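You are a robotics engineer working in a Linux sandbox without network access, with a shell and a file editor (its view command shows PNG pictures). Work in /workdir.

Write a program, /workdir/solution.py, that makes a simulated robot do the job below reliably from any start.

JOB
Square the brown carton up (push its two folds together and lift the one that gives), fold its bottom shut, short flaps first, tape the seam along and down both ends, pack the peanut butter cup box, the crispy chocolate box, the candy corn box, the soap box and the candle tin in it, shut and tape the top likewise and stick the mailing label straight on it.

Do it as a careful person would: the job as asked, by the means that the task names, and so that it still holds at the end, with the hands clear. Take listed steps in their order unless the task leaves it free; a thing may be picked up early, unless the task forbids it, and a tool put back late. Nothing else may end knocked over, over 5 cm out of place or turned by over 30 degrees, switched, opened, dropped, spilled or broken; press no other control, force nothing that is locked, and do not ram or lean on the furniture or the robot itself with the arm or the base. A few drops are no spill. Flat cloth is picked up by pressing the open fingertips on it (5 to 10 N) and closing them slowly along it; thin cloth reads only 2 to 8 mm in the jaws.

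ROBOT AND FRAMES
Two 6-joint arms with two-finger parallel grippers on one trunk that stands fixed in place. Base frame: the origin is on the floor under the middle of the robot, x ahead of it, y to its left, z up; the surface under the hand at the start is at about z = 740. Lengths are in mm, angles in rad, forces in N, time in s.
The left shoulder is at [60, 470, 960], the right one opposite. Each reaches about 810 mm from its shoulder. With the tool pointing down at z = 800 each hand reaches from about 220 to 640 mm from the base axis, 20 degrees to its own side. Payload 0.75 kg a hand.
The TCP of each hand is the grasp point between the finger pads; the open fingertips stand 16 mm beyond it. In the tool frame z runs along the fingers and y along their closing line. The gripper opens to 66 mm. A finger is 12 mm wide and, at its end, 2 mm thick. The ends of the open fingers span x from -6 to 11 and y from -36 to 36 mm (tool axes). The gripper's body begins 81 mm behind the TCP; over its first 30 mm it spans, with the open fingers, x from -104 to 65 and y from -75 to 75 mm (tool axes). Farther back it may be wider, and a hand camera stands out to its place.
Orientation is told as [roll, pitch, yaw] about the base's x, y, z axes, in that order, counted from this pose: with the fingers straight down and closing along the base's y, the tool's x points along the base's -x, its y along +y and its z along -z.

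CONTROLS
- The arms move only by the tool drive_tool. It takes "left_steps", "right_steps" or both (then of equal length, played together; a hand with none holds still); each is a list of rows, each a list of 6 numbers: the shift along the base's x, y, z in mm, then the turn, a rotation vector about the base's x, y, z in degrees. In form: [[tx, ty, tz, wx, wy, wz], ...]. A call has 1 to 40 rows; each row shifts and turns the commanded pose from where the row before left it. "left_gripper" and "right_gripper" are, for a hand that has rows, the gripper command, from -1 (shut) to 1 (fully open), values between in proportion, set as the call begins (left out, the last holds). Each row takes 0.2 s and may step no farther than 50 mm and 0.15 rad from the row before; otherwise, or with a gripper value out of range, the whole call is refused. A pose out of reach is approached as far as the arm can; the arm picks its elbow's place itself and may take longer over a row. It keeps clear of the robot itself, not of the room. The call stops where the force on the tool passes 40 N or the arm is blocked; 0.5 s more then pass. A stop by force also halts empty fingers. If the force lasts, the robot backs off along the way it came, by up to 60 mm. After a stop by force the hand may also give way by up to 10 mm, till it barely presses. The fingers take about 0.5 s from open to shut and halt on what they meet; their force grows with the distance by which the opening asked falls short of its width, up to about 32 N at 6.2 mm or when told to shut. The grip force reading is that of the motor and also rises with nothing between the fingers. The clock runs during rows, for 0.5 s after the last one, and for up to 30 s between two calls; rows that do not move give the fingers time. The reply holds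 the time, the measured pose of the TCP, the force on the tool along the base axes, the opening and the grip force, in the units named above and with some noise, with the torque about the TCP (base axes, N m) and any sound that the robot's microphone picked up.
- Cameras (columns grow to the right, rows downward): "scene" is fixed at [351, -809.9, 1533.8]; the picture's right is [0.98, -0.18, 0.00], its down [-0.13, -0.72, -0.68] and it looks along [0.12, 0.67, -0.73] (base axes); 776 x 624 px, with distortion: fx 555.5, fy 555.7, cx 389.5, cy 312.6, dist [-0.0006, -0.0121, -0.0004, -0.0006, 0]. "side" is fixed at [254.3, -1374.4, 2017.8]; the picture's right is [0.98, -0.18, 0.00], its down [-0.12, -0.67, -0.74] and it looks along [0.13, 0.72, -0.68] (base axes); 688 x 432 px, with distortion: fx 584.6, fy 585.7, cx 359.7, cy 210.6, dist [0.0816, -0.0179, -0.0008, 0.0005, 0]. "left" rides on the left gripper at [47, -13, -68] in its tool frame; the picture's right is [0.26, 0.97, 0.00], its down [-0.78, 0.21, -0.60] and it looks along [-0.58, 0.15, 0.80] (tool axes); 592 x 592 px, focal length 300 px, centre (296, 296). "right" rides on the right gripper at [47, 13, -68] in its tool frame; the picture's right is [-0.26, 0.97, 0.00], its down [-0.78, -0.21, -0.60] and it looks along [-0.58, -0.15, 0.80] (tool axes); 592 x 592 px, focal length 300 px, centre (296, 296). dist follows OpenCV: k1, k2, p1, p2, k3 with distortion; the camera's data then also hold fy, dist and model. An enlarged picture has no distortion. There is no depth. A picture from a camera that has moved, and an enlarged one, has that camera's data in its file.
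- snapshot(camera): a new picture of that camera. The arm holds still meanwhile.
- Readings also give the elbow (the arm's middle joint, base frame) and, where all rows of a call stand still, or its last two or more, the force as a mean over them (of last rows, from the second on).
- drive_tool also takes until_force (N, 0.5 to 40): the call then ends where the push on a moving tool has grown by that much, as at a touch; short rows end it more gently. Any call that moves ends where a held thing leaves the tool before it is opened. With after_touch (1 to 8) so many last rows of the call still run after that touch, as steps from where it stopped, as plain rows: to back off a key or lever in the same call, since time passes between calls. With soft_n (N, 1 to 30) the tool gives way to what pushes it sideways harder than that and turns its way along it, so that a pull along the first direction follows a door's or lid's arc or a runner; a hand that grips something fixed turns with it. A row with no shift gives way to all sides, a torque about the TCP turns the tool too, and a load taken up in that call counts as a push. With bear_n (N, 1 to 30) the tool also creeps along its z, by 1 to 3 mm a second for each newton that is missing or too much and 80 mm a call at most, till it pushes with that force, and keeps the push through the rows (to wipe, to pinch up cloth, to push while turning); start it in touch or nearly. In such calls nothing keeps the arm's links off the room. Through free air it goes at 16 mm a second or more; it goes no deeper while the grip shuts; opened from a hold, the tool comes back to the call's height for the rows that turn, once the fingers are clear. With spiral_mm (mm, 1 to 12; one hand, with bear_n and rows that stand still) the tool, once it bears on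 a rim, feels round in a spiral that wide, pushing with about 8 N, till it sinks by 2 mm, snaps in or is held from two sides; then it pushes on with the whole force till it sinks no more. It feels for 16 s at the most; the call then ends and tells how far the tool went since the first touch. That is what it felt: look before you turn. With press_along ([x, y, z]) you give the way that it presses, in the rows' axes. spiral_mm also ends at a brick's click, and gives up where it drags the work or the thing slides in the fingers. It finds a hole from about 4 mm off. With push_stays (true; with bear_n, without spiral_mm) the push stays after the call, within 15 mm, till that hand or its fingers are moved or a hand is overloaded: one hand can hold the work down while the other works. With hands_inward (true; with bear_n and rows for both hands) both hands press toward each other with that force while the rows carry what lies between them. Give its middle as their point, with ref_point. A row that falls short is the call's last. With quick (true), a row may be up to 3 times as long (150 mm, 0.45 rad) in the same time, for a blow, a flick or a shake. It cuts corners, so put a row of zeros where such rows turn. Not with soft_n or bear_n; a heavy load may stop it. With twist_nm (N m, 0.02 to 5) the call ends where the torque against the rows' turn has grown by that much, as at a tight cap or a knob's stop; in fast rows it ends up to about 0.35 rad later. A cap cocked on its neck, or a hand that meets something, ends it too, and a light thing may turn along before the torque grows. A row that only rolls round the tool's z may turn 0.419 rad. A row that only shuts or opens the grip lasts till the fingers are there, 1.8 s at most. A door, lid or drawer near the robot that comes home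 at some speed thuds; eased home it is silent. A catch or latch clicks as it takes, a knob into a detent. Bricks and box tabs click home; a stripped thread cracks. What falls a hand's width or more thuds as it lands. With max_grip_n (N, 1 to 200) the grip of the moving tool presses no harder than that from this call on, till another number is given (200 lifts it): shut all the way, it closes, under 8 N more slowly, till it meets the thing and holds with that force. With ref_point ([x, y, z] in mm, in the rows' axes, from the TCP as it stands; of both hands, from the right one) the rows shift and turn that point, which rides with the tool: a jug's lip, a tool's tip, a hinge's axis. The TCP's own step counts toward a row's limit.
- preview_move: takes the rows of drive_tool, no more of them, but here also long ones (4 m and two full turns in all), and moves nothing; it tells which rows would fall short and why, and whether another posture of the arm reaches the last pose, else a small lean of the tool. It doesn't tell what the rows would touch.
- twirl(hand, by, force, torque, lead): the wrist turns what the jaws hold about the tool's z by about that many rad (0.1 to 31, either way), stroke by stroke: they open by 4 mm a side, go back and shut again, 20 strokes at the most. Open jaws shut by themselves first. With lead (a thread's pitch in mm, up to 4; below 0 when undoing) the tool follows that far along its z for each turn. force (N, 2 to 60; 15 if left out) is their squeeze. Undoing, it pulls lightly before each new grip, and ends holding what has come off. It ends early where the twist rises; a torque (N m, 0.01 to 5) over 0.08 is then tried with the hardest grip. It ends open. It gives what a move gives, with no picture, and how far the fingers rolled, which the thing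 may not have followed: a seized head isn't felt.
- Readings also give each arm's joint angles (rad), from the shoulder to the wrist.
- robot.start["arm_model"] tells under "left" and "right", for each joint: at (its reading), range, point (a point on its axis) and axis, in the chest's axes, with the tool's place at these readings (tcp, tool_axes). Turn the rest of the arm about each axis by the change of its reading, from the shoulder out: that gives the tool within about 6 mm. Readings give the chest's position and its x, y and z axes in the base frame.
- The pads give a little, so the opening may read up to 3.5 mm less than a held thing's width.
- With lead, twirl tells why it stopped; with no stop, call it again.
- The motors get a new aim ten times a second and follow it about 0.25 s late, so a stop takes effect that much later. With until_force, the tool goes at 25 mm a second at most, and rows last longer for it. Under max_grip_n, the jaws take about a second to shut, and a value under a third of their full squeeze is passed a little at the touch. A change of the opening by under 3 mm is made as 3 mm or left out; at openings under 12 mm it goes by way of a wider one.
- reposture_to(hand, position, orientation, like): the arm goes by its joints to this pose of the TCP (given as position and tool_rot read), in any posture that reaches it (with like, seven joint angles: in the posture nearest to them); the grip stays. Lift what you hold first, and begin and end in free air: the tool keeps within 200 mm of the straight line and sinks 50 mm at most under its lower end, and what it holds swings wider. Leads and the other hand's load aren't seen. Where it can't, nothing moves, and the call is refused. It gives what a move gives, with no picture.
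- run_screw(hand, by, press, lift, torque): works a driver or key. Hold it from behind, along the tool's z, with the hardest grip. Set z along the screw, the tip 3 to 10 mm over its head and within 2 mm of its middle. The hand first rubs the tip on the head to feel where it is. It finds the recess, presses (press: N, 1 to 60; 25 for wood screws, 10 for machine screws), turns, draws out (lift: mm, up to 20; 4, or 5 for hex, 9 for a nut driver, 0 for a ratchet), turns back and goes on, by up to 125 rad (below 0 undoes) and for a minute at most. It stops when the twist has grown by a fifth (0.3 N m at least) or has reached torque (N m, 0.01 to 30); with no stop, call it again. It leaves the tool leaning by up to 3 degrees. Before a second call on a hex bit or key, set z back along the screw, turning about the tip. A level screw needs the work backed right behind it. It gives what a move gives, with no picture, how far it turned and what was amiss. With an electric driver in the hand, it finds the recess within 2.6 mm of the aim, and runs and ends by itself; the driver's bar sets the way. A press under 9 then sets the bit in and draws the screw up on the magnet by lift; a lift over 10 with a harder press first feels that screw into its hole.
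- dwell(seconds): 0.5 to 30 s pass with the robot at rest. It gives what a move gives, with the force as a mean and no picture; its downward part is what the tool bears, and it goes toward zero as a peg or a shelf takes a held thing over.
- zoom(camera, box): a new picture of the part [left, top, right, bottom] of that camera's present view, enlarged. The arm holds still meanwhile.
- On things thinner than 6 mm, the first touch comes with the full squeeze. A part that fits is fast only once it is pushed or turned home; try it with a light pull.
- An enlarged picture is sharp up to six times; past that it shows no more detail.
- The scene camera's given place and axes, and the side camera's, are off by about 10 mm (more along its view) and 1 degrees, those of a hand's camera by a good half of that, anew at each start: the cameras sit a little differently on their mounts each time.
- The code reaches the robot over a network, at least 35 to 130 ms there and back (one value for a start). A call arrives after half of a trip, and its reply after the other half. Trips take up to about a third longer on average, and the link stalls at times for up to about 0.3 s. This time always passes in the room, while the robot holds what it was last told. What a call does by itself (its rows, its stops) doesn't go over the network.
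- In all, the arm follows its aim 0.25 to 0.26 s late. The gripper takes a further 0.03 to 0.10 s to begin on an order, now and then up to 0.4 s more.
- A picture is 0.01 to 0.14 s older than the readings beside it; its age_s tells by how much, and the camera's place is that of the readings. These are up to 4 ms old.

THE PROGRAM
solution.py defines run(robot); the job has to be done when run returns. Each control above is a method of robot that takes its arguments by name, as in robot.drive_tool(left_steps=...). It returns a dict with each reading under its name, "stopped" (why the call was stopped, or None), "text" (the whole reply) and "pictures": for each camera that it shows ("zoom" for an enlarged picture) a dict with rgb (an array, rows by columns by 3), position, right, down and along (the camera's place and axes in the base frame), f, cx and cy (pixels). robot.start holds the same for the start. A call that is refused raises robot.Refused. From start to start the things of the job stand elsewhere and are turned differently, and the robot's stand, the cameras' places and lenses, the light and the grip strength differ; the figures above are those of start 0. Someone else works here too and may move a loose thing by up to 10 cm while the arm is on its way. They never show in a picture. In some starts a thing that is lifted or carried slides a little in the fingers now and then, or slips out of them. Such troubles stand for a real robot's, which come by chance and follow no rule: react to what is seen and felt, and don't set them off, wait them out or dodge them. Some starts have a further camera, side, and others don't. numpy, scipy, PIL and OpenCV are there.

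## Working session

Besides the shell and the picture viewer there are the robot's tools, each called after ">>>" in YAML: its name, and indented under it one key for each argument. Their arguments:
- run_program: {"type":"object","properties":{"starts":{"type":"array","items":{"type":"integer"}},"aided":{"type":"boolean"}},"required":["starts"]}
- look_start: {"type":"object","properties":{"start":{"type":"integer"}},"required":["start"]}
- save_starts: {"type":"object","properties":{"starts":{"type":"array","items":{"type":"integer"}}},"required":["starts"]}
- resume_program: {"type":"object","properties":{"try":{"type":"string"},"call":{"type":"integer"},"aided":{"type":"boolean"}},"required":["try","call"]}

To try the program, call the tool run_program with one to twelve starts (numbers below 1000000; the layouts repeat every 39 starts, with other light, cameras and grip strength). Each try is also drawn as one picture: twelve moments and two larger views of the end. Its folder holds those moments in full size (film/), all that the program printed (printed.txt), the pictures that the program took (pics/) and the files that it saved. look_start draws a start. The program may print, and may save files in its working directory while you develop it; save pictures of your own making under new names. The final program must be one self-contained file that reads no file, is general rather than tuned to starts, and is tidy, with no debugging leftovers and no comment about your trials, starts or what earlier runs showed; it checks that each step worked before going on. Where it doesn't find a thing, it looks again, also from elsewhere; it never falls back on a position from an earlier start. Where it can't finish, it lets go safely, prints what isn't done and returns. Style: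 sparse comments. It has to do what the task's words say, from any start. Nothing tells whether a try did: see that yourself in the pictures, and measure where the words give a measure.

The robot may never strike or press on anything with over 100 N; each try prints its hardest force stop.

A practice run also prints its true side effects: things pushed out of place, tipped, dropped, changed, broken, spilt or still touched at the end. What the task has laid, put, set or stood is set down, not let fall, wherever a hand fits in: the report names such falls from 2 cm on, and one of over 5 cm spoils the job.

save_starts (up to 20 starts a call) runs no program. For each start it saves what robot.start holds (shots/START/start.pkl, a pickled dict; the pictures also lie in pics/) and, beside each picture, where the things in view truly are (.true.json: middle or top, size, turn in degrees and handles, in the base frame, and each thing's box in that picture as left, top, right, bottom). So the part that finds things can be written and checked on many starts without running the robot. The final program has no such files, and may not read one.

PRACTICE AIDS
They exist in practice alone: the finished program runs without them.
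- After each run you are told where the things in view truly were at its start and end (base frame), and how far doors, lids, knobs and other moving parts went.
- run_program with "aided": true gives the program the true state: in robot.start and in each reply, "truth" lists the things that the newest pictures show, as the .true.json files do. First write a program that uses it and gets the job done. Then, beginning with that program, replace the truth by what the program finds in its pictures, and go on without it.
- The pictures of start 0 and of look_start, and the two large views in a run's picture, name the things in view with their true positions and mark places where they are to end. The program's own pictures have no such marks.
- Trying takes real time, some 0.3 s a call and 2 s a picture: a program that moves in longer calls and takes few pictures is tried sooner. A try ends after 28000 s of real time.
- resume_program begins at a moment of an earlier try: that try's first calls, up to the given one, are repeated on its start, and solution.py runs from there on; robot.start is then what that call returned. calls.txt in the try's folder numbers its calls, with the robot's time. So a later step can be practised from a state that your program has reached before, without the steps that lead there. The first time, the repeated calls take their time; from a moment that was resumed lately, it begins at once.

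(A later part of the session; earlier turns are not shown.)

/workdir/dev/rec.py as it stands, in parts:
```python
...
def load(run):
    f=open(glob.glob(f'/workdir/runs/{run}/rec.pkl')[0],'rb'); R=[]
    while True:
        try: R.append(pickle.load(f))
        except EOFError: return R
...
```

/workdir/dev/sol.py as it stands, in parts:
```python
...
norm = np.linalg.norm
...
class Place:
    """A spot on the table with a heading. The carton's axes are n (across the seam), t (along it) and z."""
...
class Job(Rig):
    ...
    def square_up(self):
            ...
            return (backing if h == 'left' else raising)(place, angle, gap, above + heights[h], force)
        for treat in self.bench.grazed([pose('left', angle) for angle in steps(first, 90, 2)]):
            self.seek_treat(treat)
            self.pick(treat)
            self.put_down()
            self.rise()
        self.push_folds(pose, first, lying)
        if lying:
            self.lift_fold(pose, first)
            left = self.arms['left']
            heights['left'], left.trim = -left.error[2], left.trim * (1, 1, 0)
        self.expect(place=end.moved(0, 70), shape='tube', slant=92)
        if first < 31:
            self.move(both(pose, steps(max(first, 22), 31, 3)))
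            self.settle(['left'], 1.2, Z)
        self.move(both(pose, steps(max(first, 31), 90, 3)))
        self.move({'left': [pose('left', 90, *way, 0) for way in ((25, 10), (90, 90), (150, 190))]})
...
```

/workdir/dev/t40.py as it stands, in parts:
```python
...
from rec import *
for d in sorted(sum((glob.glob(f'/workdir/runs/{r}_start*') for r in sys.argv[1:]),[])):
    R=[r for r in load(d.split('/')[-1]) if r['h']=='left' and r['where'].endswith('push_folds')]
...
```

```bash
cd /workdir && cat src/c1_things.py; cat src/e2_finding.py
```

```text
# ---------------------------------------------------------------- the things

TABLE, BOARD = 740, 746
PLATFORM_EDGE, PLATFORM_TOP = 182, 833
TOOL_BOARD, TREAT_BOARD = (165, 140), (160, 100)
HALF_N, HALF_T, HALF_DEPTH, SKIN, FLAP = 86.5, 121.5, 50.5, 2, 86
HALF_FLAT, HALF_OPEN = 205, 137
FOOTPRINT = (HALF_N + SKIN, HALF_T + SKIN)
RIM = {'bottom up': 927, 'upright': 843}
HEIGHT = {'flat': 760, 'tube': 917, 'bottom up': 1013, 'on its side': 917, 'upright': 929}
GUN_Z, ROLLER, ROLL, ROLL_AT = 775, 12.5, 54, vec(-105, 59.5, 0)
LABEL, LABEL_Z = (114, 76), 821

Treat = collections.namedtuple('Treat', 'name length width height colour n t base offset lean')
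TREATS = [Treat('peanut butter cup box', 110, 52, 28, 'teal', -33, 32, 0, 0, 0),
          Treat('crispy chocolate box', 105, 50, 26, 'green', 33, 42, 0, 0, 0),
          Treat('candy corn box', 85, 50, 30, 'yellow', 33, 42, 26, 0, 0),
          Treat('soap box', 75, 50, 30, 'purple', -33, 70, 28, 17, 0),
          Treat('candle tin', 54, 54, 36, 'orange', -33, 0, 28, 0, 8)]


class Place:
    """A spot on the table with a heading. The carton's axes are n (across the seam), t (along it) and z."""

    def __init__(self, x, y, yaw):
        self.c, self.yaw, self.R = vec(x, y, 0), yaw, rot(Z, yaw)
        self.n, self.t = self.R[:, 0], self.R[:, 1]

    @property
    def values(self):
        return vec(*self.c[:2], self.yaw)

    def at(self, n=0, t=0, z=0):
        return self.c + self.R @ vec(n, t, z)

    def world(self, points):
        return self.c + points @ self.R.T

    def local(self, points):
        return (points - self.c) @ self.R

    def moved(self, n=0, t=0, turn=0):
        return Place(*self.at(n, t)[:2], self.yaw + turn)

    def toward(self, other, share):
        return Place(*(self.values + (other.values - self.values) * share))

    def near(self, other, distance, turn):
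        return norm(self.c - other.c) <= distance and abs(wrap(self.yaw - other.yaw)) <= turn

    def tip(self, p, R, F=ZERO, point=TIP):
        return placed(self.at(*p), self.R @ R, self.R @ F, point)

    def corners(self, half):
        return self.world(vec([1, 1, 0], [-1, 1, 0], [-1, -1, 0], [1, -1, 0]) * vec(*half, 0))

    def gap(self, half, points):
        """How far the points lie outside the rectangle that is centred here; below zero inside."""
        d = np.abs(self.local(points)[..., :2]) - half
        return norm(np.maximum(d, 0), axis=-1) + np.minimum(d.max(-1), 0)


def apart(a, half_a, b, half_b):
    """The gap between two rectangles."""
    return max((np.abs(p.local(q.at())[:2]) - half_p - np.abs(p.R.T @ q.R)[:2, :2] @ half_q).max()
               for p, half_p, q, half_q in ((a, half_a, b, half_b), (b, half_b, a, half_a)))


# ---------------------------------------------------------------- finding things

Carton = collections.namedtuple('Carton', 'place shape slant angles')
SHAPES = ['flat', 'tube', 'bottom up', 'on its side', 'upright']


def flap_angles(short, long):
    return {flap: short if flap[0] == 'short' else long for flap in FLAPS}


def found(views, model, guess, reach, turn, name, least=0.36):
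    place = search(views, model, guess, reach, turn)
    if min(support(views, part, place) for part in [model, *model.parts]) < least:
        raise Trouble(f'the {name} is not to be seen')
    return place


def things_in(views):
    """The model and the place of each thing on the table."""
    things = {}

    def find(name, hands, model, guess, reach, turn, least=0.36):
        shown = [view for view in views if view.hand in hands]
        things[name] = model, found(shown, model, guess, reach, turn, name, least)
        return things[name][1]
    find('carton', HANDS, carton_model('flat', 2, flap_angles(0, 0)), Place(480, 0, 0), 220, 42, 0.26)
    treats = [find(treat.name, ['left'], treat_model(treat, BOARD), Place(520, 400, 0), 330, treat_turn(treat))
              for treat in TREATS]
    middle = Place(*np.mean([place.c[:2] for place in treats], 0), 0)
    find('treat board', ['left'], board_model(TREAT_BOARD), middle, 100, 90, 0.3)
    gun = find('tape gun', ['right'], gun_model(), Place(620, -380, 0), 260, 50)
    find('label', ['right'], label_model(), Place(500, -450, 0), 260, 50)
    find('tool board', ['right'], board_model(TOOL_BOARD), gun.moved(-140), 100, 20, 0.3)
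    return things


def table_edge_in(views, flat):
    def fit(x):
        model, places = table_edge_model(x, flat), np.array([(x, 0, yaw) for yaw in steps(-6, 6, 0.4)])
        merits = merit(views, model, places, 2)
        return merits.max(), model, Place(*places[merits.argmax()])
    _, model, place = max(map(fit, steps(PLATFORM_EDGE, 380, 2)), key=lambda result: result[0])
    if support(views, model, place) < 0.3:
        raise Trouble("the table's edge is not to be seen")
    return place


def fitted_carton(views, guess, reach, turn, kinds):
    """The carton near the guess that fits best, and the share of it that the pictures bear out."""
    place, shape, slant, angles = guess.place, guess.shape, guess.slant, dict(guess.angles)
    place = search(views, carton_model(shape, slant, angles), place, reach, turn)
    slants = {'flat': [2, 4, 6], 'tube': slant + np.arange(-10, 11, 2.5)}.get(shape, [88, 90, 92])
    for blur, step in ((2.5, 3), (1, 1.5)):
        for flap in [flap for flap in FLAPS if flap[0] in kinds]:
            angles[flap] = best_value(views, lambda angle: carton_model(shape, slant, {**angles, flap: angle}), place,
                                      steps(-3, 102, step), blur)
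        models = {s: carton_model(shape, s, angles) for s in slants}
        fits = {s: search(views, model, place, 12, 3) for s, model in models.items()}
        slant = max(fits, key=lambda s: merit(views, models[s], fits[s].values, 1)[0])
        place = fits[slant]
    return Carton(place, shape, slant, angles), support(views, models[slant], place)


def carton_in(views, expected, before, kinds):
    """The carton as expected, else in another shape that it can have come to; kinds are the flaps to measure."""
    carton, share = fitted_carton(views, expected, 50, 16, kinds)
    if share < 0.3:
        others = [expected, before]
        if before.shape in ('flat', 'tube'):
            others += [Carton(expected.place, 'tube' if slant > 8 else 'flat', slant, flap_angles(0, 0))
                       for slant in (4, 18, 36, 54, 72)]
        carton, share = max((fitted_carton(views, other, 150, 45, kinds * (other.shape in RIM)) for other in others),
                            key=lambda fit: fit[1])
    return carton if share > 0.25 else None


def grasp_in(views, tool):
    def grasp(turn, x, z):
        return Grasp(0.6 * turn, vec(x, 0, z))
    values, share = best_pose(views, held_gun_model(), lambda *values: grasp(*values).gun(tool), vec(14, 5, 4))
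    if share < 0.3:
        raise Trouble('the tape gun does not sit in the hand as it should')
    return grasp(*values)


def hold_in(views, tool):
    """The tool's pose in the axes of the label that it holds."""
    def label(x, y, turn, droop=0):
        bent = placed(vec(-30, 0, 0), rot(Y, 0.8 * droop), point=-30 * X)
        return tool @ ON_LABEL.reverse @ Pose(vec(x, y, 0), rot(Z, turn)) @ bent
    values, share = best_pose(views, stuck_label_model(0), label, vec(6, 5, 0, 14))
    if share < 0.35:
        raise Trouble('the label is not in the hand')
    return label(*values[:3]).reverse @ tool


def bare_spots(views, box, top):
    """How many spots along the seam and down its two ends show no tape."""
    spots = [(Z, t, top) for t in range(-110, 111, 20)]
    spots += [(s * Y, s * (HALF_T + SKIN), top - drop) for s in (1, -1) for drop in (12, 30, 48)]

    def redness(view, outward, t, z):
        points = box.world(vec([[-10, t, z], [0, t, z], [10, t, z]]))
        facing = unit(view.eye.p - points[0, 1]) @ box.R @ outward > 0.25
        return facing * np.median(sample(view.tints, view.project(points) / 2)[..., 0])
    return sum(max(redness(view, *spot) for view in views) < 0.24 for spot in spots)
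```

```bash
cd /workdir && cat dev/rec.py | head -40; grep -n "square\|STOP" runs/134_start316/log.txt | head; grep -n SQUEEZE src/d_paths.py | head -2; ./py dev/rec.py 134_start316 40 100 l | cut -c1-220
```

```text
"""rec.py RUN first last [l|r]: tip and error in the carton's axes"""
import sys,pickle; sys.path.insert(0,'/workdir/dev')
from sol import *
import glob
np.set_printoptions(precision=1, suppress=True, linewidth=220)
def load(run):
    f=open(glob.glob(f'/workdir/runs/{run}/rec.pkl')[0],'rb'); R=[]
    while True:
        try: R.append(pickle.load(f))
        except EOFError: return R
if __name__=='__main__':
    lo,hi=map(int,sys.argv[2:4])
    for r in load(sys.argv[1]):
        if lo<=r['n']<=hi and r['h'][0] in ''.join(sys.argv[4:5] or 'lr'):
            b=Place(*r['box']); I=lambda v:np.round(v).astype(int)
            print(r['n'],r['h'][0],r['where'].split('/')[-1],I(b.local(r['goal'])),'e',(r['tip']-r['goal'])@b.R,'r%.0f'%np.degrees(norm(to_rotvec(r['R']@r['GR'].T))),'F',I(r['F']@b.R),'read',I(np.array(r['force'])@b.R),'o%.0f'%r['opening'],*([(r['q']*100).round().astype(int)] if 'q' in sys.argv[5:] else []),r['heard'] or '')
4:-- square the carton up @35 t=65
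8:  STOP 72 square_up/push_folds stopped in row 5 (left hand): the force on the tool passed its limit at 41 N (the readings are from after the 
9:  PRINT Trying to square the carton up: stopped in row 5 (left hand): the force on the tool passed its limit at 41 N (the readings are from after the stop); the commanded pose is now the measured one
12:-- square the carton up #1 @86 t=135
83:SQUEEZE, NUDGE = ([10, 20, 40, 60, 90, 115], [16, 11, 8, 7, 4.5, 1]), 5
92:    push = -np.interp(angle, *SQUEEZE) * Y + np.interp(angle, [14, 28], [1, 0]) * vec(0, 2.5, -4)
40 l slide_flat [  0 110 752] e [-0.5  1.8  0.7] r0 F [ 0  0 -6] read [-1  4 11] o66 
41 l slide_flat [-66 106 752] e [5.3 2.7 0.9] r1 F [ 0  0 -6] read [ 5 -2  4] o66 
42 l slide_flat [-66 106 772] e [-3.   0.8 -1.5] r1 F [0 0 0] read [ 2 -1 -2] o66 
43 l rise [-66 106 850] e [ 0.4  1.5 -2.5] r0 F [0 0 0] read [ 0  0 -4] o66 
44 l inspect [ -90  169 1004] e [ 2.3  0.8 -1.1] r0 F [0 0 0] read [ 1 -1 -3] o66 
48 l seek [ 72 318 941] e [-1.7  1.8 -1.1] r0 F [0 0 0] read [-1  0  0] o66 
51 l pick [ 72 318 941] e [-1.7  1.8 -1.7] r0 F [0 0 0] read [0 0 1] o66 
52 l pick [105 274 860] e [ 0.7  2.4 -0.3] r0 F [0 0 0] read [-4  2  0] o66 
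53 l pick [105 274 800] e [-0.2  2.3  1. ] r0 F [0 0 0] read [1 0 1] o66 
54 l pick [105 274 800] e [ 1.5 -0.7  0.7] r0 F [0 0 0] read [-1  2  1] o66 
57 l pick [105 274 758] e [-0.8 -0.3 -1.4] r0 F [0 0 0] read [0 0 2] o66 
58 l pick [105 274 758] e [-1.3 -0.6 -1.8] r0 F [0 0 0] read [1 0 7] o51 
59 l pick [105 274 813] e [-1.1 -1.7 -3.1] r0 F [0 0 0] read [ 0  0 -4] o51 
60 l put_down [116 275 770] e [-1.  -0.2 -2.3] r1 F [0 0 0] read [ 0 -1  1] o51 
61 l put_down [116 275 770] e [ 1.  -0.7 -0.5] r1 F [0 0 0] read [ 0 -1 -5] o51 
62 l put_down [116 275 757] e [ 3.8 -2.7  2.6] r1 F [0 0 0] read [-1  0  1] o51 
63 l put_down [116 275 757] e [ 3.2 -2.   1.1] r1 F [0 0 0] read [-2  1  1] o66 
64 l put_down [116 275 828] e [ 1.2 -1.3 -0. ] r1 F [0 0 0] read [ 0  0 -3] o66 
65 l rise [116 275 850] e [ 0.3  0.  -0.7] r1 F [0 0 0] read [ 0  0 -2] o66 
66 l approach [  0 216 850] e [-1.   1.  -1.9] r0 F [0 0 0] read [ 4 -2 -2] o0 
67 l approach [  0 216 755] e [ 0.  -0.4 -0.5] r0 F [0 0 0] read [-1  2  2] o0 
68 l push_folds [  0 213 741] e [2.1 0.2 0.4] r0 F [0 0 0] read [-6  7 11] o0 
71 l push_folds [  0 212 741] e [1.5 1.3 0.1] r0 F [ 0 -4 -1] read [-7 16 17] o0 
72 l push_folds [  0 212 741] e [ 1.1  1.5 -0. ] r0 F [  0 -14  -4] read [-2  3  7] o0 
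74 l let_go [  1 213 741] e [ 0.4 -0.2  0.1] r0 F [0 0 0] read [-4  4  4] o0 
75 l let_go [  1 213 741] e [ 0.  -3.5  2.6] r1 F [0 0 0] read [-3  2  3] o9 
77 l let_go [  1 226 773] e [ 1.1 -2.1  1.8] r0 F [0 0 0] read [ 2 -1 -2] o10 
78 l let_go [  1 226 773] e [ 0.7 -2.5  2.3] r0 F [0 0 0] read [ 2 -2 -2] o66 
79 l rise [  1 226 850] e [ 3.5 -3.1  2.6] r1 F [0 0 0] read [ 0 -1 -2] o66 
80 l rise [  1 226 850] e [ 3.9 -2.6  2.8] r1 F [0 0 0] read [ 0 -1 -2] o66 
81 l inspect [ -11  176 1004] e [ 2.4 -2.9  1.9] r1 F [0 0 0] read [ 1 -1 -2] o66 
87 l approach [  0 110 850] e [-1.8  1.8 -0.9] r0 F [0 0 0] read [1 0 1] o66 
88 l approach [  0 110 766] e [-0.5  2.9 -1.4] r0 F [0 0 0] read [-1  0  1] o66 
89 l approach [  0 110 766] e [ 1.9 -1.6  0.8] r0 F [0 0 0] read [-2  2  2] o66 
90 l approach [  0 110 766] e [-1.8  0.1 -1.1] r0 F [0 0 0] read [1 0 1] o66 
91 l approach [  0 110 766] e [-0.2 -0.5 -0.4] r0 F [0 0 0] read [-1  2  0] o66 
92 l slide_flat [  0 110 752] e [ 0.1 -1.2  2.1] r0 F [ 0  0 -6] read [-3  7 12] o66 
93 l slide_flat [ -6 108 752] e [5.1 1.3 0.7] r0 F [ 0  0 -6] read [3 0 6] o66 
94 l slide_flat [ -6 108 772] e [-1.3  1.2 -3.7] r1 F [0 0 0] read [ 3 -2 -3] o66 
95 l rise [ -6 108 850] e [-1.6  0.9 -1.8] r0 F [0 0 0] read [ 0 -2 -2] o66 
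96 l inspect [ -16  174 1004] e [ 0.5  0.3 -0. ] r0 F [0 0 0] read [ 1  0 -2] o66 
100 l approach [  0 110 850] e [-3.1  0.7 -2.5] r1 F [0 0 0] read [0 0 2] o66 
```

```bash
cd /workdir && ls runs | sed 's/_start.*//' | uniq -c | tail -16 | tr '\n' ';'; cat > dev/t41.py <<'E'
import sys,glob; sys.path.insert(0,'/workdir/dev')
from rec import *
for d in sorted(sum((glob.glob(f'/workdir/runs/{r}_start*') for r in sys.argv[1:]),[])):
    try: A=load(d.split('/')[-1])
    except Exception: continue
    R=[r for r in A if r['h']=='left' and (r['where'].split('/')[-1] in('push_folds','lift_fold','square_up'))]
    o=[]
    for r in R[:8]:
        b=Place(*r['box']); f=np.round(np.array(r['force'])@b.R).astype(int); o.append(f"{r['where'].split('/')[-1][0]}{-(r['F']@b.R)[1]:.0f}:{f[0]},{f[1]},{f[2]}/{(r['tip']-r['goal'])[2]:.0f}")
    print(d.split('/')[-1].replace('_start',':'),'q%.2f'%R[0]['q'][2],'M%.0f'%max(norm(r['force']) for r in R),' '.join(o))
E
./py dev/t41.py 126 127 128 129 130 134 135
```

```text
      2 119;      1 120;      1 121;      1 122;      8 123;      1 124;     12 125;      1 126;      1 128;      6 129;     12 130;     12 131;     12 132;      8 133;      1 134;      1 135;Traceback (most recent call last):
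  File "/workdir/dev/t41.py", line 10, in <module>
    print(d.split('/')[-1].replace('_start',':'),'q%.2f'%R[0]['q'][2],'M%.0f'%max(norm(r['force']) for r in R),' '.join(o))
                                                         ~^^^
IndexError: list index out of range
```

```bash
cd /workdir && sed -i 's/^    o=\[\]$/    o=[]\n    if not R: continue/' dev/t41.py && ./py dev/t41.py 125 128 129 130 134 135
```

```text
125:201 q1.87 M25 p-0:-3,1,3/-1 p4:-3,9,6/0 p14:-5,23,9/0 l10:0,13,3/-0 s9:2,10,-6/-3 s9:2,10,-4/-1 s4:1,1,0/-0 s-0:0,0,-3/2
125:202 q2.12 M28 p-0:-1,2,2/2 p-0:-2,2,2/0 p4:-5,12,9/0 p14:-5,25,10/-0 l10:1,11,-3/-1 s9:2,11,-4/-2 s9:3,11,-6/-1 s9:3,10,-6/0
125:203 q2.12 M28 p-0:-4,3,5/-0 p4:-4,10,6/-0 p14:-6,23,13/0 l10:1,11,1/-1 s9:1,11,-4/-3 s9:1,12,-5/-1 s4:1,0,1/-0 s-0:0,0,-2/2
125:204 q2.17 M28 p-0:-6,7,11/-0 p4:-3,10,8/-0 p14:-5,25,13/-1 l10:0,11,-3/-1 s9:0,10,-4/-3 s9:3,12,-1/-1 s4:-1,1,-1/-1 s-0:0,0,-3/-1
125:205 q2.14 M28 p-0:-3,3,4/0 p4:-5,13,11/-0 p14:-5,24,14/0 l10:1,12,-2/-1 s9:1,10,-6/-3 s9:3,10,-6/-0 s4:0,0,0/-0 s-0:0,0,-2/1
125:206 q1.94 M26 p-0:-3,2,3/-1 p4:-4,9,7/-1 p14:-5,22,11/-1 l10:-2,12,-2/-1 s9:2,10,-4/-2 s9:2,10,-5/-2 s9:3,10,-6/-0 s4:0,0,0/2
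125:207 q2.05 M28 p-0:-4,2,4/-0 p4:-5,10,8/0 p13:-6,24,12/0 l10:1,13,2/-1 s9:1,10,-5/-2 s9:2,12,-5/-1 s4:0,1,1/-0 s-0:1,-1,-3/0
125:234 q1.84 M29 p-0:-3,2,2/-0 p4:-4,11,6/-0 p14:-8,26,12/-1 l10:-1,12,-2/-1 s9:-1,11,-4/-2 s9:4,11,-2/-2 s9:3,11,0/-0 s4:2,1,-1/-0
125:235 q1.93 M22 p-0:-3,1,1/2 p-0:-1,1,2/0 p4:-3,7,4/1 p13:-1,20,8/-0 l10:-1,12,-3/-0 s9:1,11,-5/-2 s9:2,10,0/-2 s9:2,10,-5/-0
125:236 q2.08 M25 p-0:-2,3,5/2 p-0:-5,8,12/1 p-0:-5,8,15/1 p4:-6,15,19/2 p14:-3,2,2/2 l10:1,-1,-4/1 l4:2,1,6/1 l-0:3,-3,-4/-6
125:237 q2.04 M26 p-0:-5,4,8/1 p4:-4,8,8/1 p13:-5,23,12/1 l10:2,11,-1/0 s9:3,11,-4/-3 s9:2,10,-6/-0 s4:0,1,-1/-0 s-0:0,0,-3/-0
125:238 q2.51 M36 p-0:-4,5,7/-0 p4:-8,20,21/-0 p13:-2,3,5/-0 p-0:-3,4,7/0 p4:-9,23,24/0 p13:-2,0,0/2 p-0:-5,7,11/-1 p4:-10,24,24/-0
129:120 q2.06 M27 p-0:-6,5,10/1 p4:-5,11,11/1 p14:-6,24,11/1 l10:0,11,3/-0 s9:2,11,-4/-2 s9:2,12,-5/-1 s4:-1,1,0/-0 s-0:1,0,-2/1
129:134 q2.01 M20 p-0:-2,1,2/3 p-0:-2,2,2/-0 p4:-3,7,6/-0 p14:-3,20,5/-0 l10:2,11,-1/-1 s9:0,10,-5/-2 s9:2,11,-5/-1 s9:2,11,-6/-0
129:199 q2.48 M34 p-0:-1,1,4/0 p4:-4,11,10/1 p14:-7,27,20/1 l10:-4,19,7/-0 s9:2,11,-3/-2 s9:2,9,-5/-1 s9:2,10,-5/-1 s4:0,2,0/0
129:236 q2.09 M21 p-0:-2,2,2/3 p-0:-3,4,6/1 p4:-4,8,5/1 p13:-3,19,8/1 l10:2,10,1/0 s9:2,11,-4/-2 s9:2,7,-5/-1 s4:2,0,0/-0
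129:237 q2.01 M34 p-0:-7,5,9/1 p-0:-8,7,12/1 p-0:-11,7,16/1 p-0:-11,10,19/1 p4:-6,11,15/1 p13:-9,25,21/1 l10:-1,14,6/0 s9:2,11,-4/-2
129:238 q2.48 M21 p-0:-1,2,2/2 p-0:-2,2,2/0 p4:-2,6,2/1 p13:-2,20,6/-0 l10:1,12,-3/-0 s9:1,11,-2/-3 s9:3,10,-6/-1 s9:3,10,-6/-1
130:236 q2.10 M23 p-0:-6,10,13/1 p4:-3,9,7/1 p14:-2,21,10/1 l10:2,9,0/1 s9:2,8,-5/-1 s4:1,1,1/-3 s-0:-1,0,-3/-2
130:239 q2.03 M22 p-0:-3,1,3/-0 p4:-2,7,5/-0 p13:-2,20,7/-0 l10:2,12,-2/-1 s9:3,11,-5/-2 s9:4,12,-6/0 s4:1,2,0/-1 s-0:-1,0,-2/-2
130:240 q1.90 M22 p-0:-3,1,3/4 p-0:-1,2,2/1 p4:-2,7,2/0 p14:-4,21,6/-0 l10:3,12,-4/-1 s9:0,12,-5/-3 s9:1,12,-4/-1 s4:0,1,-1/0
130:241 q2.12 M29 p-0:-2,2,2/0 p4:-2,10,10/1 p14:-5,26,12/0 l10:1,9,-2/-0 s9:2,11,-5/-2 s9:2,11,-6/-2 s9:2,10,-6/-0 s4:0,0,0/1
130:242 q2.13 M29 p-0:-5,5,7/0 p4:-4,9,5/0 p14:-7,25,13/1 l10:-1,12,2/-0 s9:1,11,-5/-2 s9:0,12,-5/-1 s5:0,0,1/-0 s-0:0,-1,-2/-1
130:243 q2.14 M19 p-0:-2,3,3/-0 p4:-3,7,4/-1 p14:-3,18,8/-0 l10:2,11,-4/-2 s9:0,9,-5/-2 s9:1,10,-5/-2 s9:2,9,-6/-1 s5:0,-1,0/2
130:244 q2.09 M23 p-0:-1,3,4/-1 p4:-3,8,6/-0 p13:-5,20,9/-0 l10:0,11,-2/-1 s9:1,9,-5/-2 s9:2,10,0/-1 s4:0,1,0/-1 s-0:0,0,-2/1
130:245 q1.96 M23 p-0:-3,3,5/-0 p4:-5,10,6/1 p13:-3,20,10/0 l10:1,12,0/-0 s9:1,9,-5/-3 s9:3,12,0/-1 s4:-1,-1,0/0 s-0:1,-1,-1/1
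130:246 q2.06 M23 p-0:-2,1,2/-0 p4:-2,6,4/-0 p13:-4,20,10/-1 l10:0,12,1/-1 s9:1,11,-4/-2 s9:3,12,-5/-1 s9:1,11,-6/-1 s4:0,0,0/1
130:247 q1.85 M26 p-0:-5,4,5/0 p4:-4,6,4/-0 p14:-6,23,9/-1 l10:0,13,0/-2 s9:-1,10,-2/-2 s9:1,11,0/-2 s9:2,12,0/-0 s4:0,1,0/1
130:248 q1.93 M21 p-0:-3,2,1/3 p-0:-1,1,2/2 p-0:-2,0,2/1 p4:-3,6,3/-1 p14:-4,21,5/-1 l10:-1,12,0/-2 s9:4,9,-5/-2 s9:4,10,-4/-1
130:277 q2.47 M25 p-0:-2,2,2/-0 p4:-3,7,4/-1 p14:-4,22,13/-1 l10:1,12,-1/-1 s9:0,10,-6/-3 s9:2,10,1/-1 s9:2,10,-5/-0 s5:1,0,0/1
134:316 q2.48 M37 p-0:-6,7,11/0 p4:-7,16,17/0 p14:-2,3,7/-0 p-0:-7,9,14/1 p4:-6,17,17/0 p14:-9,30,19/-0 l10:0,14,3/-1 s9:2,10,-5/-2
135:232 q2.08 M22 p-0:-5,3,6/-0 p4:-4,8,8/0 p14:-4,20,8/0 l10:0,11,0/-1 s9:0,11,-4/-2 s9:3,12,-6/-2 s9:2,12,-5/0 s4:0,0,0/1
```

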